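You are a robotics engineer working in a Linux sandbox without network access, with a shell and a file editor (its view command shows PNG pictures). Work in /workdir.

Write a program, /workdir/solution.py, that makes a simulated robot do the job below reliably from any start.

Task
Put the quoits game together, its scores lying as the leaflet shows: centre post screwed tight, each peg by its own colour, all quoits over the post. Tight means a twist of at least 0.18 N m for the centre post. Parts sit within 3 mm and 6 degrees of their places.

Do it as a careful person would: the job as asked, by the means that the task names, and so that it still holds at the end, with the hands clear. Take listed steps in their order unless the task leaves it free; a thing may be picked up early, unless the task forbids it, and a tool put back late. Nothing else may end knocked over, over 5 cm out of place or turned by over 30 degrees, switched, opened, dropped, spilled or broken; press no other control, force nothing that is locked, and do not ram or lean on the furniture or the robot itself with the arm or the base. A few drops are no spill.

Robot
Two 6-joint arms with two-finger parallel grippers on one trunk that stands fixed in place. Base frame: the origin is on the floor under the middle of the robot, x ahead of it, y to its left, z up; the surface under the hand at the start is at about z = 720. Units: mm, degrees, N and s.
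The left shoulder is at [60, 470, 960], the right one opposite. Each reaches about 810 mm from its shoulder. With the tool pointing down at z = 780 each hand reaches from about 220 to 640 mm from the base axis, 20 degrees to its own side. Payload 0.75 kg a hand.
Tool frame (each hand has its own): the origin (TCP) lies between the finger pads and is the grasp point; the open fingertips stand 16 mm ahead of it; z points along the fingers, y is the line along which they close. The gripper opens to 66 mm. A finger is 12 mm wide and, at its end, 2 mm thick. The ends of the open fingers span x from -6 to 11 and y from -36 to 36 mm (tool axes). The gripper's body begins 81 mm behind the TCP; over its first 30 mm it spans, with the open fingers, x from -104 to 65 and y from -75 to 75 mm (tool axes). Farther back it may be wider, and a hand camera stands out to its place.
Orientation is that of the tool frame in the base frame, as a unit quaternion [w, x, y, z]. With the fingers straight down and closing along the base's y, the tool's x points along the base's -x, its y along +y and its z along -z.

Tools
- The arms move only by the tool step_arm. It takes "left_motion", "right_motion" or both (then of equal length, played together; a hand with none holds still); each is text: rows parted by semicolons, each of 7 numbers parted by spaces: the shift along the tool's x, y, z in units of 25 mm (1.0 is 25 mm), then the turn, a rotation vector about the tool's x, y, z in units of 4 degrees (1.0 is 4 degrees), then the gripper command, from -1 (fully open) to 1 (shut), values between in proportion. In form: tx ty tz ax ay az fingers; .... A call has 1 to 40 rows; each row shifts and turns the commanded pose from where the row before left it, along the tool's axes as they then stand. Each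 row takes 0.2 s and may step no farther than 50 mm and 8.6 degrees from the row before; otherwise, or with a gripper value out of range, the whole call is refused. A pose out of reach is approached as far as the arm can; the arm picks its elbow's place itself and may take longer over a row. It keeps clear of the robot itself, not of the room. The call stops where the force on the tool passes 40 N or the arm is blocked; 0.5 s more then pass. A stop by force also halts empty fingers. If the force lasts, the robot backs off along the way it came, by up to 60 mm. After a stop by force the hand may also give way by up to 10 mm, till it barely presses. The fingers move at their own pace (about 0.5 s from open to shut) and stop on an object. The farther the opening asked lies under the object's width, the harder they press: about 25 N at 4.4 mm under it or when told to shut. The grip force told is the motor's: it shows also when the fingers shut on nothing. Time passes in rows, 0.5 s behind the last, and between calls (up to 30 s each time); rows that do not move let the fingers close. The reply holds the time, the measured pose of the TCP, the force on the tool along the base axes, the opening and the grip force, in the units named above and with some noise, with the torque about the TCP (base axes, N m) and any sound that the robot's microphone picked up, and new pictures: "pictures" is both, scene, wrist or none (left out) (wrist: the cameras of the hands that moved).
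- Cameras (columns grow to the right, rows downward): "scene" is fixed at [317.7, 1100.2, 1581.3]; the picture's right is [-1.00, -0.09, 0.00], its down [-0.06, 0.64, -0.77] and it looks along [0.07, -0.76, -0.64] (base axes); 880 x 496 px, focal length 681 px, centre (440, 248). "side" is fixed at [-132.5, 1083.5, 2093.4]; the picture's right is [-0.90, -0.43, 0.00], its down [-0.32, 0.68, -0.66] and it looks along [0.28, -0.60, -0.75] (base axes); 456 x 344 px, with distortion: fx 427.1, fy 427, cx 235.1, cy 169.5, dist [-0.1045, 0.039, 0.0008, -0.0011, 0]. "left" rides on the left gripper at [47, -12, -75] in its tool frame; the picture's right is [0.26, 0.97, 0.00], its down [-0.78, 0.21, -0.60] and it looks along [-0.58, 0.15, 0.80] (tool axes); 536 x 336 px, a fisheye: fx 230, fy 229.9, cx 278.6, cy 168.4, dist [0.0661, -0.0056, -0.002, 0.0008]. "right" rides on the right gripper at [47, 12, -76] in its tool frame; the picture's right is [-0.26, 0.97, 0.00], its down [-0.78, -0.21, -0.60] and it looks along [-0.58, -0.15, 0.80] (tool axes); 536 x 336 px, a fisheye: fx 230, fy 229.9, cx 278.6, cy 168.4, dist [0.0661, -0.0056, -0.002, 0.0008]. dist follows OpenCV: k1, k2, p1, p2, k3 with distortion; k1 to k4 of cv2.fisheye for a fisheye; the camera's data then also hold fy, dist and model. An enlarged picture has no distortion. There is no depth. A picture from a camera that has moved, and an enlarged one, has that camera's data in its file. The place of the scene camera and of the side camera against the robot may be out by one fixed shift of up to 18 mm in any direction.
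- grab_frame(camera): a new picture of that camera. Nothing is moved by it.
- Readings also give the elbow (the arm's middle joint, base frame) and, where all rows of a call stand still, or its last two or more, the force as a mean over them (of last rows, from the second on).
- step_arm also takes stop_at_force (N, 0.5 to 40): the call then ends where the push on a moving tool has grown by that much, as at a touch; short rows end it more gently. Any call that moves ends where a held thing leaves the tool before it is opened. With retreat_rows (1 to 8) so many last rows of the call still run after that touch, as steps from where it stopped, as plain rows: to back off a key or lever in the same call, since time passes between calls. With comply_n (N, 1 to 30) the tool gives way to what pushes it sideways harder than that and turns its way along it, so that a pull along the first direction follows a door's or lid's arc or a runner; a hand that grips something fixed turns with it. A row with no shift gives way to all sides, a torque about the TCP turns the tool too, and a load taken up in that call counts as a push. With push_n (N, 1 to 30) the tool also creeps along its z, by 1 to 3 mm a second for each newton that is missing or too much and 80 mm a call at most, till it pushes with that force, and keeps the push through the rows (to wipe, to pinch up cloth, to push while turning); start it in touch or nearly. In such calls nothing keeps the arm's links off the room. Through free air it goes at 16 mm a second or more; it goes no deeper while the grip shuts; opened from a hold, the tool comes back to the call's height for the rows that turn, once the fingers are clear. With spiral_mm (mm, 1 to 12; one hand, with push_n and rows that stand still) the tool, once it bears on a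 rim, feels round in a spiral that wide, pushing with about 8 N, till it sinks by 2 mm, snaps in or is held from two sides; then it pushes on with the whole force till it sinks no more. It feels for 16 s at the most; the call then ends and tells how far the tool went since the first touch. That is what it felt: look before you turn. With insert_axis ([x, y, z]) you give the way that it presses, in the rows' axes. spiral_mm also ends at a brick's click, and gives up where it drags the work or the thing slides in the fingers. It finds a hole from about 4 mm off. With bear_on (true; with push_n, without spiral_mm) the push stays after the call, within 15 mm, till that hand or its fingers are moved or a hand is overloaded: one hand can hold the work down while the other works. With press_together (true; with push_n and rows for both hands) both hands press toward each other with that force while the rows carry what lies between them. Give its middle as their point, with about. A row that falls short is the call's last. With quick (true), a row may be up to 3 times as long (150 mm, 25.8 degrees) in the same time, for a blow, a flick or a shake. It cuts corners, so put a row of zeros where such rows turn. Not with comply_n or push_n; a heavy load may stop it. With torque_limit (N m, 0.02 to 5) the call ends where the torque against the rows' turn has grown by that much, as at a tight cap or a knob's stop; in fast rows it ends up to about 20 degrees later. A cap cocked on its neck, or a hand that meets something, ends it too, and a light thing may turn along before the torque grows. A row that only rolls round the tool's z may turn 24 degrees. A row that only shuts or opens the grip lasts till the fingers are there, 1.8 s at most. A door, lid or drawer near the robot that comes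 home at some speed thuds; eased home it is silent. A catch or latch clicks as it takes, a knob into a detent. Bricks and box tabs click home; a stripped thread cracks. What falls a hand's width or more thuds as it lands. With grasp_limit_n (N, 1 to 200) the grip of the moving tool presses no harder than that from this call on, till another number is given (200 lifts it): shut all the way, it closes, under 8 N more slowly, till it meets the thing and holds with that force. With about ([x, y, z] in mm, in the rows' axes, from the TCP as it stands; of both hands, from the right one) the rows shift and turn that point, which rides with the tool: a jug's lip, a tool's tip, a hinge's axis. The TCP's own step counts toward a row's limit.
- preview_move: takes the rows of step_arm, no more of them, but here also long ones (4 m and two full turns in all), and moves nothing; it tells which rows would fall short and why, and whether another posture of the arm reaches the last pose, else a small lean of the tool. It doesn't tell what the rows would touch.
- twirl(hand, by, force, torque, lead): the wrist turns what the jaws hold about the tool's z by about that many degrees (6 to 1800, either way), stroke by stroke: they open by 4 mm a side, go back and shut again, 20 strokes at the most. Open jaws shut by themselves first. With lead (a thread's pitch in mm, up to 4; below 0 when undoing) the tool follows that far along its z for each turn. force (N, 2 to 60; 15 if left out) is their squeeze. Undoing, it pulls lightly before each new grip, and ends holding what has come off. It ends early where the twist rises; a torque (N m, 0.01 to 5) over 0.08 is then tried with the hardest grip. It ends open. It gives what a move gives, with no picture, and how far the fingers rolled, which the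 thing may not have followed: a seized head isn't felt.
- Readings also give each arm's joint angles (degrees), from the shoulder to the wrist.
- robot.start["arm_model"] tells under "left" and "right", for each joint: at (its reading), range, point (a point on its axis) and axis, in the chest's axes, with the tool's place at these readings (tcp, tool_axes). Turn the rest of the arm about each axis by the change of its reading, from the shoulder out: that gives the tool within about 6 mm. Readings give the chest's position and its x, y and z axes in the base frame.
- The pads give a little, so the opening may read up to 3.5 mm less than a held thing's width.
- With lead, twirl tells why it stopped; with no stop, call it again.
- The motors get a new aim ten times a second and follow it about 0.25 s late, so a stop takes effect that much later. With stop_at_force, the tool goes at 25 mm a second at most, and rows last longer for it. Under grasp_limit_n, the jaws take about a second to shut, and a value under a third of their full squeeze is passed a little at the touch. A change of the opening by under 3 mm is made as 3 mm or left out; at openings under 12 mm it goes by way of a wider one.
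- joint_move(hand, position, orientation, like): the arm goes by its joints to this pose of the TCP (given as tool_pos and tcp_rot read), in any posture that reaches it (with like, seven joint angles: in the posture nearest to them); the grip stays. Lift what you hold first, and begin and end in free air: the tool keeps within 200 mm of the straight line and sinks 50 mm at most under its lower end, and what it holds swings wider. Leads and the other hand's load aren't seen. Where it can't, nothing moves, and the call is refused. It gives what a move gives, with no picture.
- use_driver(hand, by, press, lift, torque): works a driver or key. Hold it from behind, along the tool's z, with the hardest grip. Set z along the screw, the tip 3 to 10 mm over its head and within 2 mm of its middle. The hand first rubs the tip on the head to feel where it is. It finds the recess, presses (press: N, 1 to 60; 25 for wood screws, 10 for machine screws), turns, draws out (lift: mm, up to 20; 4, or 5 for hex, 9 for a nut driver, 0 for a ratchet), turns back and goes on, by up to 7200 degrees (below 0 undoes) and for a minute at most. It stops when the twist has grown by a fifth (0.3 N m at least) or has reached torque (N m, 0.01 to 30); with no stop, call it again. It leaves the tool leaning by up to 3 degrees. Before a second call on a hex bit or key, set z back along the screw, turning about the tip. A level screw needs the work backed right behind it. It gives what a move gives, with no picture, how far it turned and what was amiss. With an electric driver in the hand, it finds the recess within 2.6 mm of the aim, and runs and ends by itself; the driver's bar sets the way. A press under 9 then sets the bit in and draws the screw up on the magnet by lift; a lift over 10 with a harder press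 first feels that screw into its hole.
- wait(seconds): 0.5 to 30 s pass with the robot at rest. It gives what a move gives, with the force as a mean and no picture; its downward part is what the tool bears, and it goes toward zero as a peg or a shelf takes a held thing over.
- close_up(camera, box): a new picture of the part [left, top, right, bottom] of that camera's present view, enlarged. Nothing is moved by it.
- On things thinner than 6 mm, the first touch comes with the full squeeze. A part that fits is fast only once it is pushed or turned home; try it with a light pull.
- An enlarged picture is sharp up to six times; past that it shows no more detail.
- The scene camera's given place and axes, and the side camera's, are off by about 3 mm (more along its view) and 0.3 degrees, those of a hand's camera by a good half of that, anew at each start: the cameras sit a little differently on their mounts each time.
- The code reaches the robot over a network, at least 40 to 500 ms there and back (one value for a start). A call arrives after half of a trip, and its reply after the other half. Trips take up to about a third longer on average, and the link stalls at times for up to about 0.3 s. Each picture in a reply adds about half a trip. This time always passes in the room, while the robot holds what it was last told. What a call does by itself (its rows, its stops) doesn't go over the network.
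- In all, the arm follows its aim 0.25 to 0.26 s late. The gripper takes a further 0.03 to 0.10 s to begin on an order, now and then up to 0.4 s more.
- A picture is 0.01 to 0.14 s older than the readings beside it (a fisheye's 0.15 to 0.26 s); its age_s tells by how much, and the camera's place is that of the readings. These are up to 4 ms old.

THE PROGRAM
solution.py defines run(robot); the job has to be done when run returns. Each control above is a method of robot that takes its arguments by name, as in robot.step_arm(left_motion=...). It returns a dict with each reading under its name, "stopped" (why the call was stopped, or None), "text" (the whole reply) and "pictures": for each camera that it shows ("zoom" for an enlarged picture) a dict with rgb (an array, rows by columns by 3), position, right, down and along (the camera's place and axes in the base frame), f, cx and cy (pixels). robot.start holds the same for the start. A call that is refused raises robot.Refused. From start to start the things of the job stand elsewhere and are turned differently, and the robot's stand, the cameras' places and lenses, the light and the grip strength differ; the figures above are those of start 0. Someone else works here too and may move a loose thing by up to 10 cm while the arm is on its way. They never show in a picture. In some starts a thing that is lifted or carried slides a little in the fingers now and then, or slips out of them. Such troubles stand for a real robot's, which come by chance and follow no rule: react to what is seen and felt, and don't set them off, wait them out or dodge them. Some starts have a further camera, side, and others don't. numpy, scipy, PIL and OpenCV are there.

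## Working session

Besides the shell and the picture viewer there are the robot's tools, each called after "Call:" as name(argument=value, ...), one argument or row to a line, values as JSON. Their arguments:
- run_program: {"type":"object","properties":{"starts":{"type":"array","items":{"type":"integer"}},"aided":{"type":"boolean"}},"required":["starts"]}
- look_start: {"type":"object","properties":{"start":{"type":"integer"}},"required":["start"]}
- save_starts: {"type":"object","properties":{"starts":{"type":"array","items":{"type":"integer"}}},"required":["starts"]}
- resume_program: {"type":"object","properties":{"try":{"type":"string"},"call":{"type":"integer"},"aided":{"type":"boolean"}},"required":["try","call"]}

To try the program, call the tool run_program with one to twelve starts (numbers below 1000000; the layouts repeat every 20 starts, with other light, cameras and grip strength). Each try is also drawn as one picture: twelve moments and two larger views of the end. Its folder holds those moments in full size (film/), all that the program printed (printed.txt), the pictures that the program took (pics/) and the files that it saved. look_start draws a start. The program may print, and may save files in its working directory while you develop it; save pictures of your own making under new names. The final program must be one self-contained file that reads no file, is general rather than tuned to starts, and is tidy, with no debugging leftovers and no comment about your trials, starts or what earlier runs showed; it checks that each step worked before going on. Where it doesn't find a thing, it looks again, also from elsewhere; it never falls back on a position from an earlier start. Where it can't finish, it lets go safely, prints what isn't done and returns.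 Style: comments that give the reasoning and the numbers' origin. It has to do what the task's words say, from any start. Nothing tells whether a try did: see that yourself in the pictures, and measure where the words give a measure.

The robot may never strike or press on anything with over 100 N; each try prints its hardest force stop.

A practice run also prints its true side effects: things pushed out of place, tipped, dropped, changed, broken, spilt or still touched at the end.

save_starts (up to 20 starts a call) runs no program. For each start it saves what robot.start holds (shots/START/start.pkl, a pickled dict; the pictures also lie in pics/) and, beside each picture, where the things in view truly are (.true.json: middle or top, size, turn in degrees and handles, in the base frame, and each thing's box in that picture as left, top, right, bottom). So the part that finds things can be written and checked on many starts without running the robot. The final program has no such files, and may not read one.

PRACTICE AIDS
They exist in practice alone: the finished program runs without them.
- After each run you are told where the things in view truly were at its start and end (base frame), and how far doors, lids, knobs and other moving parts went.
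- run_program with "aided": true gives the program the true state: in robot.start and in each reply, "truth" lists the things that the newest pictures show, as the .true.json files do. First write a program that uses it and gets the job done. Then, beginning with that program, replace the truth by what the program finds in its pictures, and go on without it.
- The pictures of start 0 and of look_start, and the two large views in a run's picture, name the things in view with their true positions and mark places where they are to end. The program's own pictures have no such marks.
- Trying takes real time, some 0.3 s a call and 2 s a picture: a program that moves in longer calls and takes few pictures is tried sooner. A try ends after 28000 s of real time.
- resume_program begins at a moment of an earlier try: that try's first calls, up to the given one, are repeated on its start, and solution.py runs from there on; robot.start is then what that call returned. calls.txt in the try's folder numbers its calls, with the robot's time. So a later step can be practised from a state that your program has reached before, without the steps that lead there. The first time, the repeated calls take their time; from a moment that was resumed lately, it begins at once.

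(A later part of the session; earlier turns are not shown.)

Call:
run_program(
  starts=[160,161,162,163,165,166,167,168,170,172,174,175],
  aided=true,
)

```text
start 160: the program ran to its end; ended at 1360 s after 669 calls; force stops 0; side effects: none; picture: runs/057_start160/film.png
truly, at the start (base frame, mm): lower cross bar middle [369.0, 209.0, 739.0], turned 39.0 degrees; upper cross bar middle [477.0, -68.0, 732.0], turned 92.0 degrees; red quoit peg middle [531.0, 349.0, 772.0], turned -91.0 degrees; blue quoit peg middle [532.0, 453.0, 772.0], turned -91.0 degrees; green quoit peg middle [530.0, 297.0, 772.0], turned -91.0 degrees; yellow quoit peg middle [531.0, 401.0, 772.0], turned -91.0 degrees; rope quoit middle [300.0, -295.0, 727.0], turned -121.0 degrees; rope quoit middle [420.0, -275.0, 727.0], turned -90.0 degrees; rope quoit middle [560.0, -363.0, 727.0], turned 111.0 degrees; centre post middle [328.0, 406.0, 733.0], turned 123.0 degrees
truly, at the end (base frame, mm): lower cross bar middle [408.0, 202.0, 739.0], turned -179.0 degrees; upper cross bar middle [408.0, 202.0, 732.0], turned -89.0 degrees; red quoit peg middle [526.0, 205.0, 770.0], turned 61.0 degrees; blue quoit peg middle [290.0, 200.0, 770.0], turned 59.0 degrees; green quoit peg middle [410.0, 84.0, 770.0], turned 149.0 degrees; yellow quoit peg middle [405.0, 320.0, 770.0], turned -30.0 degrees; rope quoit middle [410.0, 203.0, 751.0], turned 46.0 degrees; rope quoit middle [410.0, 203.0, 765.0], turned 16.0 degrees; rope quoit middle [409.0, 202.0, 779.0], turned 143.0 degrees; centre post middle [408.0, 202.0, 795.0], turned -165.0 degrees
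fault green peg slack travel [412.  79. 888.]
fault quoit 1 drop slide [330.   1. 776.]
quoit 1: the quoit 1 slipped out
The post took a twist of about 0.30 N m.
The game is put together.

start 161: the program ran to its end; ended at 1786 s after 763 calls; force stops 0; side effects: none; picture: runs/057_start161/film.png
truly, at the start (base frame, mm): lower cross bar middle [373.0, 15.0, 739.0], turned -63.0 degrees; upper cross bar middle [534.0, -21.0, 732.0], turned -87.0 degrees; red quoit peg middle [462.0, 355.0, 772.0], turned -87.0 degrees; blue quoit peg middle [457.0, 459.0, 772.0], turned -87.0 degrees; green quoit peg middle [465.0, 303.0, 772.0], turned -87.0 degrees; yellow quoit peg middle [460.0, 407.0, 772.0], turned -87.0 degrees; rope quoit middle [354.0, -358.0, 727.0], turned -113.0 degrees; rope quoit middle [478.0, -234.0, 727.0], turned 104.0 degrees; rope quoit middle [656.0, -194.0, 727.0], turned 22.0 degrees; centre post middle [299.0, 205.0, 733.0], turned -168.0 degrees; leaflet middle [721.0, 145.0, 853.0], turned -86.0 degrees
truly, at the end (base frame, mm): lower cross bar middle [434.0, 173.0, 739.0], turned -75.0 degrees; upper cross bar middle [433.0, 173.0, 732.0], turned 15.0 degrees; red quoit peg middle [404.0, 287.0, 770.0], turned 46.0 degrees; blue quoit peg middle [463.0, 59.0, 770.0], turned -146.0 degrees; green quoit peg middle [547.0, 202.0, 770.0], turned 166.0 degrees; yellow quoit peg middle [319.0, 143.0, 770.0], turned 96.0 degrees; rope quoit middle [434.0, 172.0, 751.0], turned -38.0 degrees; rope quoit middle [434.0, 172.0, 765.0], turned 178.0 degrees; rope quoit middle [434.0, 173.0, 779.0], turned 80.0 degrees; centre post middle [434.0, 173.0, 795.0], turned 77.0 degrees
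fault upper bar drop slide [534.  48. 775.]
upper bar: the upper bar slipped out
yellow peg: the lower bar is not where it was
fault yellow peg drop travel [397. 159. 963.]
yellow peg: the yellow peg slipped out
fault quoit 1 drop slide [ 479. -237.  779.]
quoit 1: the quoit 1 slipped out
fault quoit 2 drop travel [ 511. -110.  796.]
quoit 2: the quoit 2 slipped out
The post took a twist of about 0.39 N m.
The game is put together.

start 162: the program ran to its end; ended at 1206 s after 602 calls; force stops 0; side effects: none; picture: runs/057_start162/film.png
truly, at the start (base frame, mm): lower cross bar middle [362.0, 70.0, 739.0], turned -100.0 degrees; upper cross bar middle [583.0, 70.0, 732.0], turned -83.0 degrees; red quoit peg middle [539.0, 367.0, 772.0], turned -90.0 degrees; blue quoit peg middle [540.0, 471.0, 772.0], turned -90.0 degrees; green quoit peg middle [539.0, 315.0, 772.0], turned -90.0 degrees; yellow quoit peg middle [540.0, 419.0, 772.0], turned -90.0 degrees; rope quoit middle [319.0, -220.0, 727.0], turned 108.0 degrees; rope quoit middle [483.0, -191.0, 727.0], turned 55.0 degrees; rope quoit middle [636.0, -292.0, 727.0], turned 161.0 degrees; centre post middle [330.0, 311.0, 733.0], turned -77.0 degrees; leaflet middle [773.0, 111.0, 853.0], turned -88.0 degrees
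truly, at the end (base frame, mm): lower cross bar middle [358.0, 78.0, 739.0], turned -46.0 degrees; upper cross bar middle [358.0, 77.0, 732.0], turned 44.0 degrees; red quoit peg middle [276.0, 162.0, 770.0], turned 38.0 degrees; blue quoit peg middle [441.0, -7.0, 770.0], turned -123.0 degrees; green quoit peg middle [442.0, 160.0, 770.0], turned -33.0 degrees; yellow quoit peg middle [274.0, -5.0, 770.0], turned 131.0 degrees; rope quoit middle [359.0, 76.0, 751.0], turned -147.0 degrees; rope quoit middle [359.0, 78.0, 765.0], turned 39.0 degrees; rope quoit middle [358.0, 78.0, 779.0], turned -155.0 degrees; centre post middle [358.0, 78.0, 795.0], turned 87.0 degrees
centre post: the centre post has shifted in the fingers
fault centre post slack travel [353.  77. 919.]
fault red peg drop slide [529. 365. 821.]
red peg: the left arm stopped: stopped in row 3 (left hand): the held thing left the tool; the commanded pose is now the measured one
The post took a twist of about 0.32 N m.
The game is put together.

start 163: the program ran to its end; ended at 1198 s after 639 calls; force stops 0; side effects: none; picture: runs/057_start163/film.png
truly, at the start (base frame, mm): lower cross bar middle [519.0, 17.0, 739.0], turned 9.0 degrees; upper cross bar middle [552.0, -201.0, 732.0], turned -2.0 degrees; red quoit peg middle [531.0, 310.0, 772.0], turned -89.0 degrees; blue quoit peg middle [529.0, 414.0, 772.0], turned -89.0 degrees; green quoit peg middle [532.0, 258.0, 772.0], turned -89.0 degrees; yellow quoit peg middle [530.0, 362.0, 772.0], turned -89.0 degrees; rope quoit middle [324.0, -359.0, 727.0], turned 163.0 degrees; rope quoit middle [504.0, -323.0, 727.0], turned 147.0 degrees; rope quoit middle [692.0, -387.0, 727.0], turned -97.0 degrees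; centre post middle [384.0, 137.0, 733.0], turned 51.0 degrees
truly, at the end (base frame, mm): lower cross bar middle [355.0, 80.0, 739.0], turned -46.0 degrees; upper cross bar middle [355.0, 80.0, 732.0], turned 44.0 degrees; red quoit peg middle [272.0, 164.0, 770.0], turned 32.0 degrees; blue quoit peg middle [438.0, -4.0, 770.0], turned -123.0 degrees; green quoit peg middle [439.0, 162.0, 770.0], turned -33.0 degrees; yellow quoit peg middle [271.0, -3.0, 770.0], turned 130.0 degrees; rope quoit middle [355.0, 79.0, 751.0], turned 88.0 degrees; rope quoit middle [356.0, 79.0, 765.0], turned -108.0 degrees; rope quoit middle [356.0, 80.0, 779.0], turned -52.0 degrees; centre post middle [355.0, 80.0, 795.0], turned -52.0 degrees
fault centre post slack slide [379. 139. 780.]
centre post: the left arm stopped: stopped in row 7 (left hand): the held thing left the tool; the commanded pose is now the measured one
centre post: the centre post is not where it was
The post took a twist of about 0.32 N m.
The game is put together.

start 165: the program ran to its end; ended at 1529 s after 698 calls; force stops 0; side effects: none; picture: runs/057_start165/film.png
truly, at the start (base frame, mm): lower cross bar middle [436.0, 135.0, 739.0], turned 2.0 degrees; upper cross bar middle [241.0, -92.0, 732.0], turned -90.0 degrees; red quoit peg middle [487.0, 319.0, 772.0], turned -88.0 degrees; blue quoit peg middle [484.0, 423.0, 772.0], turned -88.0 degrees; green quoit peg middle [489.0, 267.0, 772.0], turned -88.0 degrees; yellow quoit peg middle [485.0, 371.0, 772.0], turned -88.0 degrees; rope quoit middle [397.0, -21.0, 727.0], turned 23.0 degrees; rope quoit middle [473.0, -163.0, 727.0], turned -86.0 degrees; rope quoit middle [579.0, -313.0, 727.0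], turned 165.0 degrees; centre post middle [344.0, 348.0, 733.0], turned -171.0 degrees
truly, at the end (base frame, mm): lower cross bar middle [421.0, 151.0, 739.0], turned -77.0 degrees; upper cross bar middle [421.0, 151.0, 732.0], turned 13.0 degrees; red quoit peg middle [394.0, 266.0, 770.0], turned -121.0 degrees; blue quoit peg middle [447.0, 36.0, 770.0], turned -124.0 degrees; green quoit peg middle [536.0, 177.0, 770.0], turned -179.0 degrees; yellow quoit peg middle [305.0, 124.0, 770.0], turned -46.0 degrees; rope quoit middle [421.0, 152.0, 779.0], turned -41.0 degrees; rope quoit middle [421.0, 151.0, 751.0], turned -21.0 degrees; rope quoit middle [420.0, 152.0, 765.0], turned -153.0 degrees; centre post middle [421.0, 151.0, 795.0], turned 74.0 degrees
fault quoit 1 drop slide [401. -23. 776.]
upper bar: the quoit 1 slipped out
fault upper bar drop slide [241. -56. 776.]
upper bar: the upper bar slipped out
fault centre post slack slide [374. 349. 783.]
fault quoit 2 drop travel [293. -46. 802.]
quoit 2: the quoit 2 slipped out
The post took a twist of about 0.33 N m.
The game is put together.

start 166: the program ran to its end; ended at 1499 s after 772 calls; force stops 0; side effects: none; picture: runs/057_start166/film.png
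truly, at the start (base frame, mm): lower cross bar middle [383.0, 53.0, 739.0], turned 39.0 degrees; upper cross bar middle [419.0, -133.0, 732.0], turned 23.0 degrees; red quoit peg middle [458.0, 265.0, 772.0], turned -86.0 degrees; blue quoit peg middle [452.0, 369.0, 772.0], turned -86.0 degrees; green quoit peg middle [461.0, 213.0, 772.0], turned -86.0 degrees; yellow quoit peg middle [455.0, 317.0, 772.0], turned -86.0 degrees; rope quoit middle [298.0, -322.0, 727.0], turned -102.0 degrees; rope quoit middle [435.0, -350.0, 727.0], turned -40.0 degrees; rope quoit middle [716.0, -301.0, 727.0], turned 42.0 degrees; centre post middle [357.0, 279.0, 733.0], turned 11.0 degrees
truly, at the end (base frame, mm): lower cross bar middle [360.0, 86.0, 739.0], turned 175.0 degrees; upper cross bar middle [361.0, 86.0, 732.0], turned -95.0 degrees; red quoit peg middle [477.0, 76.0, 771.0], turned 29.0 degrees; blue quoit peg middle [243.0, 96.0, 770.0], turned 14.0 degrees; green quoit peg middle [351.0, -31.0, 770.0], turned -56.0 degrees; yellow quoit peg middle [371.0, 204.0, 770.0], turned 161.0 degrees; rope quoit middle [361.0, 84.0, 751.0], turned 161.0 degrees; rope quoit middle [359.0, 85.0, 765.0], turned -81.0 degrees; rope quoit middle [360.0, 86.0, 779.0], turned 51.0 degrees; centre post middle [360.0, 86.0, 795.0], turned 95.0 degrees
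upper bar: the lower bar is not where it was
centre post: the centre post is not where it was
fault centre post drop slide [336. 270. 786.]
centre post: the centre post slipped out
fault quoit 1 drop travel [ 424. -261.  813.]
quoit 1: the quoit 1 slipped out
quoit 1: the quoit 1 is not where it was
The post took a twist of about 0.26 N m.
The game is put together.

start 167: the program ran to its end; ended at 2307 s after 1097 calls; force stops 0; side effects: none; picture: runs/057_start167/film.png
truly, at the start (base frame, mm): lower cross bar middle [322.0, 168.0, 739.0], turned -7.0 degrees; upper cross bar middle [372.0, -4.0, 732.0], turned 47.0 degrees; red quoit peg middle [436.0, 339.0, 772.0], turned -87.0 degrees; blue quoit peg middle [430.0, 443.0, 772.0], turned -87.0 degrees; green quoit peg middle [438.0, 287.0, 772.0], turned -87.0 degrees; yellow quoit peg middle [433.0, 391.0, 772.0], turned -87.0 degrees; rope quoit middle [254.0, -284.0, 727.0], turned 118.0 degrees; rope quoit middle [410.0, -262.0, 727.0], turned -109.0 degrees; rope quoit middle [697.0, -221.0, 727.0], turned 17.0 degrees; centre post middle [220.0, 328.0, 733.0], turned 85.0 degrees; leaflet middle [655.0, 144.0, 853.0], turned -89.0 degrees
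truly, at the end (base frame, mm): lower cross bar middle [347.0, 86.0, 739.0], turned -136.0 degrees; upper cross bar middle [347.0, 86.0, 732.0], turned -46.0 degrees; red quoit peg middle [431.0, 169.0, 770.0], turned 32.0 degrees; blue quoit peg middle [263.0, 4.0, 770.0], turned 3.0 degrees; green quoit peg middle [430.0, 2.0, 770.0], turned 165.0 degrees; yellow quoit peg middle [264.0, 170.0, 770.0], turned -44.0 degrees; rope quoit middle [346.0, 86.0, 751.0], turned 12.0 degrees; rope quoit middle [349.0, 86.0, 765.0], turned -5.0 degrees; rope quoit middle [352.0, 80.0, 779.0], turned 105.0 degrees; centre post middle [347.0, 86.0, 795.0], turned 64.0 degrees
fault upper bar drop slide [375.  -3. 782.]
upper bar: the upper bar slipped out
fault lower bar slack travel [391.  83. 800.]
upper bar: the lower bar has shifted in the fingers
fault green peg drop slide [447. 284. 829.]
green peg: the green peg slipped out
fault quoit 3 drop travel [349.  82. 942.]
quoit 3: the quoit 3 slipped out
quoit 3: the quoit 3 is nowhere to be seen
The post took a twist of about 0.28 N m.
Not done: the quoit 3 is not in place.

start 168: the program ran to its end; ended at 1401 s after 635 calls; force stops 0; side effects: none; picture: runs/057_start168/film.png
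truly, at the start (base frame, mm): lower cross bar middle [453.0, 261.0, 739.0], turned -88.0 degrees; upper cross bar middle [492.0, -28.0, 732.0], turned -9.0 degrees; red quoit peg middle [539.0, 345.0, 772.0], turned -96.0 degrees; blue quoit peg middle [549.0, 448.0, 772.0], turned -96.0 degrees; green quoit peg middle [534.0, 293.0, 772.0], turned -96.0 degrees; yellow quoit peg middle [544.0, 396.0, 772.0], turned -96.0 degrees; rope quoit middle [282.0, -295.0, 727.0], turned -99.0 degrees; rope quoit middle [378.0, -173.0, 727.0], turned -43.0 degrees; rope quoit middle [542.0, -243.0, 727.0], turned -48.0 degrees; centre post middle [338.0, 220.0, 733.0], turned -85.0 degrees
truly, at the end (base frame, mm): lower cross bar middle [357.0, 87.0, 739.0], turned -46.0 degrees; upper cross bar middle [356.0, 87.0, 732.0], turned 44.0 degrees; red quoit peg middle [275.0, 172.0, 770.0], turned -6.0 degrees; blue quoit peg middle [438.0, 2.0, 770.0], turned -109.0 degrees; green quoit peg middle [442.0, 168.0, 770.0], turned -37.0 degrees; yellow quoit peg middle [271.0, 6.0, 770.0], turned 130.0 degrees; rope quoit middle [356.0, 86.0, 751.0], turned 170.0 degrees; rope quoit middle [357.0, 87.0, 765.0], turned 45.0 degrees; rope quoit middle [358.0, 87.0, 779.0], turned 54.0 degrees; centre post middle [357.0, 87.0, 795.0], turned -95.0 degrees
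fault upper bar drop slide [ 446. -228.  781.]
upper bar: the upper bar slipped out
fault centre post drop travel [356. 265. 782.]
centre post: the centre post slipped out
fault red peg drop travel [408. 298. 878.]
red peg: the red peg slipped out
quoit 2: the quoit 2 is not where it was
fault quoit 2 drop slide [ 520. -303.  778.]
quoit 2: the quoit 2 slipped out
The post took a twist of about 0.39 N m.
The game is put together.

start 170: the program ran to its end; ended at 1315 s after 692 calls; force stops 0; side effects: none; picture: runs/057_start170/film.png
truly, at the start (base frame, mm): lower cross bar middle [337.0, 77.0, 739.0], turned 88.0 degrees; upper cross bar middle [554.0, -8.0, 732.0], turned -105.0 degrees; red quoit peg middle [537.0, 264.0, 772.0], turned -92.0 degrees; blue quoit peg middle [541.0, 368.0, 772.0], turned -92.0 degrees; green quoit peg middle [535.0, 212.0, 772.0], turned -92.0 degrees; yellow quoit peg middle [539.0, 316.0, 772.0], turned -92.0 degrees; rope quoit middle [377.0, -179.0, 727.0], turned -176.0 degrees; rope quoit middle [361.0, -329.0, 727.0], turned -59.0 degrees; rope quoit middle [523.0, -261.0, 727.0], turned 87.0 degrees; centre post middle [437.0, 181.0, 733.0], turned 144.0 degrees
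truly, at the end (base frame, mm): lower cross bar middle [345.0, 125.0, 739.0], turned 129.0 degrees; upper cross bar middle [345.0, 125.0, 732.0], turned -140.0 degrees; red quoit peg middle [420.0, 34.0, 770.0], turned -143.0 degrees; blue quoit peg middle [270.0, 216.0, 770.0], turned -147.0 degrees; green quoit peg middle [255.0, 49.0, 770.0], turned 146.0 degrees; yellow quoit peg middle [435.0, 201.0, 770.0], turned 157.0 degrees; rope quoit middle [347.0, 124.0, 765.0], turned 138.0 degrees; rope quoit middle [345.0, 126.0, 751.0], turned 85.0 degrees; rope quoit middle [344.0, 125.0, 779.0], turned 68.0 degrees; centre post middle [345.0, 125.0, 795.0], turned -101.0 degrees
fault lower bar slack travel [350.  57. 787.]
upper bar: the lower bar has shifted in the fingers
fault upper bar drop slide [538. -59. 773.]
upper bar: the upper bar slipped out
fault centre post drop travel [406. 308. 838.]
centre post: the centre post slipped out
fault quoit 1 drop travel [ 376. -137.  801.]
quoit 1: the quoit 1 slipped out
The post took a twist of about 0.33 N m.
The game is put together.

start 172: the program ran to its end; ended at 1432 s after 680 calls; force stops 0; side effects: none; picture: runs/057_start172/film.png
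truly, at the start (base frame, mm): lower cross bar middle [447.0, 28.0, 739.0], turned -84.0 degrees; upper cross bar middle [507.0, -174.0, 732.0], turned 5.0 degrees; red quoit peg middle [490.0, 323.0, 772.0], turned -85.0 degrees; blue quoit peg middle [482.0, 427.0, 772.0], turned -85.0 degrees; green quoit peg middle [494.0, 272.0, 772.0], turned -85.0 degrees; yellow quoit peg middle [486.0, 375.0, 772.0], turned -85.0 degrees; rope quoit middle [355.0, -401.0, 727.0], turned 86.0 degrees; rope quoit middle [506.0, -289.0, 727.0], turned -72.0 degrees; rope quoit middle [699.0, -355.0, 727.0], turned -119.0 degrees; centre post middle [340.0, 274.0, 733.0], turned 94.0 degrees
truly, at the end (base frame, mm): lower cross bar middle [349.0, 86.0, 739.0], turned -46.0 degrees; upper cross bar middle [350.0, 86.0, 732.0], turned 44.0 degrees; red quoit peg middle [267.0, 170.0, 770.0], turned 19.0 degrees; blue quoit peg middle [432.0, 1.0, 770.0], turned -118.0 degrees; green quoit peg middle [434.0, 168.0, 770.0], turned 169.0 degrees; yellow quoit peg middle [266.0, 3.0, 770.0], turned 138.0 degrees; rope quoit middle [349.0, 87.0, 751.0], turned -125.0 degrees; rope quoit middle [351.0, 85.0, 765.0], turned 33.0 degrees; rope quoit middle [350.0, 86.0, 779.0], turned -37.0 degrees; centre post middle [349.0, 86.0, 795.0], turned 90.0 degrees
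fault lower bar slack slide [442.  62. 778.]
upper bar: the bars don't go together
fault upper bar slack slide [ 436. -122.  781.]
fault centre post slack travel [357. 174. 872.]
fault quoit 3 drop travel [ 522. -123.  859.]
quoit 3: the quoit 3 slipped out
The post took a twist of about 0.35 N m.
The game is put together.

start 174: the program ran to its end; ended at 1162 s after 631 calls; force stops 0; side effects: none; picture: runs/057_start174/film.png
truly, at the start (base frame, mm): lower cross bar middle [310.0, 72.0, 739.0], turned -132.0 degrees; upper cross bar middle [400.0, -109.0, 732.0], turned -177.0 degrees; red quoit peg middle [431.0, 327.0, 772.0], turned -90.0 degrees; blue quoit peg middle [432.0, 431.0, 772.0], turned -90.0 degrees; green quoit peg middle [431.0, 275.0, 772.0], turned -90.0 degrees; yellow quoit peg middle [431.0, 379.0, 772.0], turned -90.0 degrees; rope quoit middle [230.0, -339.0, 727.0], turned -148.0 degrees; rope quoit middle [360.0, -223.0, 727.0], turned 179.0 degrees; rope quoit middle [493.0, -222.0, 727.0], turned 160.0 degrees; centre post middle [273.0, 370.0, 733.0], turned 109.0 degrees; leaflet middle [597.0, 183.0, 853.0], turned -93.0 degrees
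truly, at the end (base frame, mm): lower cross bar middle [329.0, 88.0, 739.0], turned -49.0 degrees; upper cross bar middle [329.0, 88.0, 732.0], turned 42.0 degrees; red quoit peg middle [251.0, 177.0, 770.0], turned 27.0 degrees; blue quoit peg middle [407.0, 0.0, 770.0], turned 28.0 degrees; green quoit peg middle [417.0, 168.0, 770.0], turned -17.0 degrees; yellow quoit peg middle [242.0, 9.0, 770.0], turned 133.0 degrees; rope quoit middle [330.0, 87.0, 751.0], turned 104.0 degrees; rope quoit middle [329.0, 87.0, 765.0], turned 115.0 degrees; rope quoit middle [327.0, 89.0, 779.0], turned -99.0 degrees; centre post middle [329.0, 88.0, 795.0], turned 57.0 degrees
fault lower bar drop slide [333. 102. 781.]
upper bar: the lower bar slipped out
fault centre post drop slide [280. 347. 781.]
centre post: the centre post slipped out
fault red peg slack travel [257. 175. 912.]
fault blue peg slack travel [429. 213. 926.]
The post took a twist of about 0.34 N m.
The game is put together.

start 175: the program ran to its end; ended at 1401 s after 698 calls; force stops 0; side effects: none; picture: runs/057_start175/film.png
truly, at the start (base frame, mm): lower cross bar middle [546.0, -23.0, 739.0], turned 88.0 degrees; upper cross bar middle [459.0, -223.0, 732.0], turned -177.0 degrees; red quoit peg middle [510.0, 234.0, 772.0], turned -89.0 degrees; blue quoit peg middle [508.0, 338.0, 772.0], turned -89.0 degrees; green quoit peg middle [511.0, 182.0, 772.0], turned -89.0 degrees; yellow quoit peg middle [509.0, 286.0, 772.0], turned -89.0 degrees; rope quoit middle [325.0, -463.0, 727.0], turned 33.0 degrees; rope quoit middle [336.0, -326.0, 727.0], turned -77.0 degrees; rope quoit middle [488.0, -370.0, 727.0], turned 106.0 degrees; centre post middle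 [379.0, 98.0, 733.0], turned -138.0 degrees
truly, at the end (base frame, mm): lower cross bar middle [382.0, 88.0, 739.0], turned 0.0 degrees; upper cross bar middle [383.0, 88.0, 732.0], turned 90.0 degrees; red quoit peg middle [264.0, 89.0, 770.0], turned -150.0 degrees; blue quoit peg middle [500.0, 87.0, 770.0], turned -32.0 degrees; green quoit peg middle [383.0, 206.0, 770.0], turned 21.0 degrees; yellow quoit peg middle [382.0, -30.0, 770.0], turned 179.0 degrees; rope quoit middle [382.0, 88.0, 751.0], turned -28.0 degrees; rope quoit middle [380.0, 86.0, 765.0], turned -125.0 degrees; rope quoit middle [384.0, 87.0, 779.0], turned -136.0 degrees; centre post middle [382.0, 88.0, 795.0], turned -5.0 degrees
fault upper bar slack travel [400. -81. 869.]
upper bar: the upper bar has shifted in the fingers
centre post: the right arm stopped: stopped in row 7 (right hand): the held thing left the tool; the commanded pose is now the measured one
fault green peg drop slide [512. 180. 816.]
quoit 2: the quoit 2 has shifted in the fingers
quoit 2: the lower bar is not where it was
The post took a twist of about 0.31 N m.
The game is put together.
```

```bash
cd /workdir && ls && wc -l parts/*.py && cat parts/p8_job.py
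```

```text
final.py
final_045.py
final_053.py
parts
parts_bak1
parts_bak2
parts_bak3
parts_bak4
parts_bak5
parts_bak6
pics
runs
shots
solution.py
src
start0
sv
v
   153 parts/p1_geometry.py
   234 parts/p2_shapes.py
   204 parts/p3_vision.py
   445 parts/p4_world.py
   313 parts/p5_arm.py
   240 parts/p6_plan.py
   356 parts/p7_hands.py
   328 parts/p8_job.py
  2273 total
# ---------------------------------------------------------------------------------------------
# The job, in the leaflet's order: lower bar, upper bar, post, pegs, quoits.
# ---------------------------------------------------------------------------------------------

class Job(Hands):
    TIGHT = 0.18   # N m, from the task
    AMPLE = 0.26   # N m: that, and three times the reading's noise
    GAP, TILT = 2.0, 4.5  # mm and degrees: the task's 3 and 6, less what a picture may be off
    STROKE = 150   # degrees to either side; the wrist rolls 175
    RUN_IN = 1400  # degrees that the post turns freely: a little short of the thread's four turns

    def __init__(self, robot):
        super().__init__(robot)
        world = self.world
        # Seen from above, the leaflet has the scores running anticlockwise red, yellow, blue, green.
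        arms = {"red": (-1, 0), "yellow": (0, -1), "blue": (1, 0), "green": (0, 1)}
        self.seats = {world.upper: pose(rz(90)), world.post: shift(z=BAR_HEIGHT)}
        for peg, colour in zip(world.pegs, COLOURS):
            self.seats[peg] = shift(*np.multiply(arms[colour], HOLE_AT), BAR_HEIGHT - TENON_LENGTH)
        self.faulty = []   # parts that the last inspection showed to sit badly
        self.turned = 0.0  # degrees by which the post has been screwed down
        self.drags = []    # N m read while it ran freely, which is mostly the wrist's own friction
        self.twists = []   # N m beyond that, each time that it turned no farther

    def done(self, part):
        world = self.world
        if part.parent is not world.lower or part in world.quoits:
            return part.parent is world.lower
        return part not in self.faulty and (part is not world.post or self.screwed())

    def screwed(self):
        """Amply tight in two goes, or at least as tight as the fingers get it in five."""
        return sum(torque > self.AMPLE for torque in self.twists) >= 2 or len(self.twists) >= 5

    def prepare_site(self):
        """Lays the lower bar where the arms reach the whole cross, and clears the room for it."""
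        world, planner = self.world, self.planner
        for _ in range(4):
            moving = planner.choose_site()
            dbg("site", moving, planner.site[:3, 3], heading(planner.site[:, 0]))
            for thing in planner.in_the_way(planner.site, moving):
                self.put_aside(thing)
            if not moving:
                return
            self.carry(world.lower, [planner.site])

    def join_bars(self, upper):
        lower, seat = self.world.lower, self.seats[upper]
        self.prepare_site()
        arm, _ = self.bring(upper, lower, [seat], "fit")
        place = aim = self.anchor(lower, seat)

        def sink(places, stride=2.6):
            self.lower_to(arm, upper, places, stride)
            lower.loosen(NUDGED)
            return self.height_over(arm, upper, place)

        for _ in range(3):
            dbg("JOIN")
            # The stud enters the bar's hole 26 mm above the seat, the notches meet at 24 mm.
            self.hover(arm, upper, aim, 33, 0.5)
            height = sink([shift(z=18) @ aim()])
            if height < 22:
                height = sink([shift(z=-3) @ place()])
            if 4 < height < 20:  # an edge has caught; rocking by more than the arm's give frees it
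                dbg("WIGGLE")
                rocking = [place() @ shift(*3.5 * rz(angle)[:2, 0], height - 5) for angle in range(0, 1080, 135)]
                height = sink(rocking + [shift(z=z) @ place() for z in (height - 7, -3)], 1.5)
            if height <= 4:
                return self.let_go(arm, upper, lower, seat, SEATED)
            missed = (inv(place()) @ upper.pose)[:2, 3]
            aim = self.anchor(lower, seat @ shift(*np.clip(-0.4 * missed, -1, 1)))
            arm.lift(25, 4)
        raise Setback("the bars don't go together")

    def stand_post(self):
        """The post lies on its side, and must be held from its top to be turned. Should it topple,
        it would roll far; so it is first taken in among the kit, away from the table's edge."""
        world, planner, post = self.world, self.planner, self.world.post
        spots, seats = [], turned(world.lower.pose @ self.seats[post])
        for variants in itertools.islice(planner.spots(post, np.eye(4), world.amid(post)), 80):
            if len(spots) < 96 and planner.direct(post, seats, "screw", T=variants[0])[0] < 3:
                spots += [inv(world.table.pose) @ T for T in variants]
        post.stances = [post.stances[0], np.eye(4)]
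        arm, spot = self.bring(post, world.table, spots, "stand")
        inward = shift(*(spot[:2, 3] - apply(post.pose, post.shape.middle)[:2])) @ arm.pose
        points = arm.cloud(arm.width, (post, post.local))
        if arm.reaches(inward, arm.width) and arm.room(arm.line(arm.pose, inward, 20), points) > 12:
            dbg("INWARD")
            arm.slide([inward], 20)
        self.set_down(arm, post, spot)

    def mount_post(self):
        """Sets the post onto the stud, whose top 9 mm go in before the thread takes."""
        lower, post = self.world.lower, self.world.post
        if not post.upright():
            self.stand_post()
            if not (self.seek(post) and post.upright()):
                raise Setback("the post fell over")
        arm, seat = self.bring(post, lower, turned(self.seats[post]), "screw")
        place = self.anchor(lower, seat)
        for _ in range(4):
            dbg("MOUNT")
            self.hover(arm, post, place, 22, 0.6)
            self.lower_to(arm, post, [shift(z=4) @ place()], 2.6)
            lower.loosen(NUDGED)
            if self.height_over(arm, post, place) < 10:
                post.put(lower, inv(lower.pose) @ post.pose, SEATED)
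                return arm
            arm.lift(20, 4)
        raise Setback("the post doesn't go onto its stud")

    def grip_post(self, arm, grip):
        """Takes the mounted post with the wrist wound back for a stroke. Shut off its axis, the
        fingers would drag the cross about."""
        lower, post = self.world.lower, self.world.post
        top = self.anchor(lower, shift(z=BAR_HEIGHT + grip.tool[2, 3]))
        start = arm.kinematics.side * -self.STROKE

        def goal():
            q = arm.joints(pose(looking_down(0), top()[:3, 3]))
            return arm.kinematics.forward(np.append(q[:5], start + arm.tool.error[5]))

        if distance(arm.pose, goal()) > 15:
            self.reach_for(arm, goal, grip.opening, 45)
        else:
            arm.roll(start, 20)
            lower.loosen(NUDGED)
            post.loosen((0.3, 0.3, 1, 0.5, 0.5, 0))
            arm.look()
            offset, turn = arm.error(goal(), (0, 0, 0))
            if np.linalg.norm(offset * (1, 1, 0.2)) > 2.3 or np.linalg.norm(turn[:2]) > 2:
                arm.lift(45)
                self.reach_for(arm, goal, grip.opening, 45)
        self.close_on(arm, post, grip)

    def screw_post(self, post):
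        """Four turns take it home. The hand leans on it meanwhile, so that the cross doesn't turn along."""
        lower = self.world.lower
        if post.parent is lower:
            move = self.planner.direct(post, [post.pose], "screw", [lower, self.world.upper])[1]
            if move is None:
                raise Setback("no arm gets to the post")
            arm, grip = move.arm, move.grip
        else:
            arm = self.mount_post()
            grip = arm.grip
        grip = grip._replace(opening=60)
        for _ in range(14):
            if not arm.grip:
                self.grip_post(arm, grip)
            arm.grip = grip
            arm.press(15, (0, 0, 0))
            self.stroke(arm)
            arm.press(0, (0, 0, 0))
            arm.release()
            if self.screwed():
                lower.loosen(NUDGED)
                post.loosen(SEATED)
                arm.lift(70)
                return arm.look()
        raise Setback("the post doesn't get tight")

    def stroke(self, arm):
        """One clockwise stroke of the wrist. A brisk one would overrun the stop and swing back, which
        slackens the post again; so the last part goes step by step, on till the fingers slip."""
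        side = arm.kinematics.side

        def roll(angle, pace, **options):
            before = arm.tool.q[5]
            stopped = arm.roll(side * min(side * arm.aim[5] + angle, self.STROKE), pace, **options)
            if stopped and "torque" not in stopped:
                raise Setback("the %s arm stopped: %s" % (arm.hand, stopped))
            self.turned = self.RUN_IN if stopped else self.turned + side * (arm.tool.q[5] - before)
            dbg("stroke" if pace > 2 else "  wind", self.turned, stopped and stopped[:60], arm.reply[arm.hand + "_ft_torque"][2], arm.reply[arm.hand + "_contact_force"], arm.width)
            return arm.reply[arm.hand + "_ft_torque"][2]

        if self.turned < self.RUN_IN - 10:
            self.drags.append(roll(self.RUN_IN - self.turned, 8, torque_limit=0.12))
            arm.press(15, (0, 0, 0))
        firm = []  # the twists read since the post met its seat; it turns 10 degrees more at most
        while side * arm.aim[5] < self.STROKE - 1 and len(firm) < (4 if max(firm, default=0) > self.AMPLE else 12):
            if len(firm) in (4, 8):  # a weak grip needs nearly all its friction for the twist
                arm.press(9, (0, 0, 0))
            beyond = roll(4, 2) - np.median(self.drags)
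            firm += [beyond] * bool(firm or beyond > 0.12)  # four times the reading's noise
        if len(firm) >= 4:
            self.twists.append(max(firm))
            dbg("TWIST", self.twists[-1])

    def plant_peg(self, peg):
        lower, seat = self.world.lower, self.seats[peg]
        off = inv(lower.pose @ seat) @ peg.pose
        in_hole = not peg.missing and peg.upright() and np.linalg.norm(off[:2, 3]) < 6 and off[2, 3] < TENON_LENGTH - 2
        if in_hole and peg.parent is not lower:  # left there by a setback; it must not be pulled out
            for arm in self.arms:
                if arm.held is peg:
                    self.leave_peg(arm, peg, lower, seat)
            peg.put(lower, seat, SEATED)
        if peg.parent is not lower:
            self.insert_peg(peg, lower, seat)
        self.faulty.append(peg)
        self.press_home(peg)

    def press_home(self, peg):
        """A peg takes up to 25 N to go home, more than the grip holds, so it is pressed from above.
        The joints' friction takes about 6 N off what is asked."""
        world, seat = self.world, self.seats[peg]
        self.empty_hands()
        T = world.lower.pose @ seat
        move = self.planner.direct(peg, [T], "press", T=T)[1]
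        if move is None:
            raise Setback("no arm gets onto the %s" % peg.name)
        arm, tip, goal = move.arm, (3, 0, FINGERTIP), self.anchor(world.lower, seat @ move.grip.tool)

        def on_top():
            return shift(*apply(peg.pose, PEG_LENGTH * UP) - apply(world.lower.pose @ seat, PEG_LENGTH * UP)) @ goal()

        dbg("TAMP", arm.hand, untwist(move.grip.tool))
        self.line_up(arm, on_top, move.grip.opening, TENON_LENGTH, 1.0)
        dbg("   top", untwist(inv(seat) @ peg.local), peg.misses)
        arm.slide([on_top()], 2.6, touching=True)
        arm.press(8, tip, shift(z=-3) @ on_top())
        arm.push_down((13, 19, 25, 30, 34, 34, 25), tip, goal())  # which also draws a cocked peg upright
        world.lower.loosen(NUDGED)
        peg.put(world.lower, seat, SEATED)
        arm.lift(50, 6)
        arm.look()

    def ring_post(self, quoit):
        """The fingers hold the quoit from within and straddle the post as they lower it. The palm
        would meet the post's top 10 mm short of the cross, so the first quoit falls that far."""
        world, lower = self.world, self.world.lower
        level = BAR_HEIGHT + ROPE_RADIUS * (1 + 2 * sum(q.parent is lower for q in world.quoits))
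        above = max(level + 3, 42)
        arm, seat = self.bring(quoit, lower, turned(shift(z=above)), "fit", [world.post, *world.quoits])
        place = self.anchor(lower, seat)
        dbg("RING")
        self.hover(arm, quoit, place, BAR_HEIGHT + POST_LENGTH + 20 - above, 1.2)
        self.lower_to(arm, quoit, [place()], 8)
        if self.height_over(arm, quoit, place) > 25:
            arm.lift(50)
            raise Setback("the %s caught on the post" % quoit.name)
        self.let_go(arm, quoit, lower, shift(z=level), (3, 3, 2, 3, 3, 0), 110)

    def inspect(self):
        """Looks at the cross aslant from several sides, as heights hardly show from above. A seat
        leaves its part only two ways to be out of place: too high, or askew."""
        world, lower = self.world, self.world.lower
        self.recover()
        self.empty_hands()
        parts, views = [part for part in self.seats if part.parent is lower], []
        lower.loosen(NUDGED)
        for part in parts:
            part.put(lower, self.seats[part], SEATED)
        for turn in (-50, 50):
            views.append(self.look_at(apply(lower.pose, 40 * UP), 190, turn, 30))
        for turn, part in itertools.product((100, -100, 0), parts):
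            if part.seen not in views:
                views.append(self.look_at(apply(part.pose, part.shape.middle), 150, turn, 15))
        self.faulty = []
        for part in parts:
            off = inv(self.seats[part]) @ part.local
            dbg("INSPECT", part.name, untwist(off), part.seen in views, part.misses)
            if part in world.pegs and part.seen not in views:
                world.lose(part)
            elif off[2, 3] > self.GAP or angle_between(off[:3, 2], UP) > self.TILT:
                self.faulty.append(part)
        dbg("TRUTH", self, "peg", "post")

    def attempt(self, step, part):
        told = set()
        for _ in range(10):
            if self.done(part):
                break
            try:
                dbg("STEP", part.name, self)
                self.recover()
                step(part)
                self.faulty = [other for other in self.faulty if other is not part]
                dbg("seated", part.name, untwist(inv(self.seats.get(part, np.eye(4))) @ part.local), part.misses)
            except Setback as why:
                dbg("SETBACK", why)
                if str(why) not in told:
                    told.add(str(why))
                    print("%s: %s" % (part.name, why))
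        return self.done(part)

    def plant_pegs(self):
        """Plants the pegs that aren't home, till an inspection finds them all so."""
        for _ in range(3):
            planted = [self.attempt(self.plant_peg, peg) for peg in self.world.pegs]
            with contextlib.suppress(Setback):
                self.inspect()
            if planted == [self.done(peg) for peg in self.world.pegs]:
                return

    def assemble(self):
        world = self.world
        if self.attempt(self.join_bars, world.upper) and self.attempt(self.screw_post, world.post):
            self.plant_pegs()
            for quoit in sorted(world.quoits, key=lambda quoit: min(arm.away(quoit) for arm in self.arms)):
                self.attempt(self.ring_post, quoit)
            self.plant_pegs()  # the hands have worked close by them since

    def finish(self):
        """Puts down what is still held, takes the hands clear and tells what isn't done."""
        with contextlib.suppress(Setback):
            self.recover()
        for arm in self.arms:
            self.get_rid(arm)
            with contextlib.suppress(Setback):
                self.park(arm)
        undone = ["the %s is not in place" % part.name for part in self.world.kit[1:] if not self.done(part)]
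        if self.twists:
            print("The post took a twist of about %.2f N m." % max(self.twists))
            undone += ["the post may not be tight"] * bool(max(self.twists) < self.TIGHT)
        print("Not done: %s." % "; ".join(undone) if undone else "The game is put together.")


def run(robot):
    job = Job(robot)
    try:
        job.survey()
        job.assemble()
    except Exception as why:  # whatever it was, the hands must still let go safely
        print("Giving up: %s." % why)
    job.finish()
```

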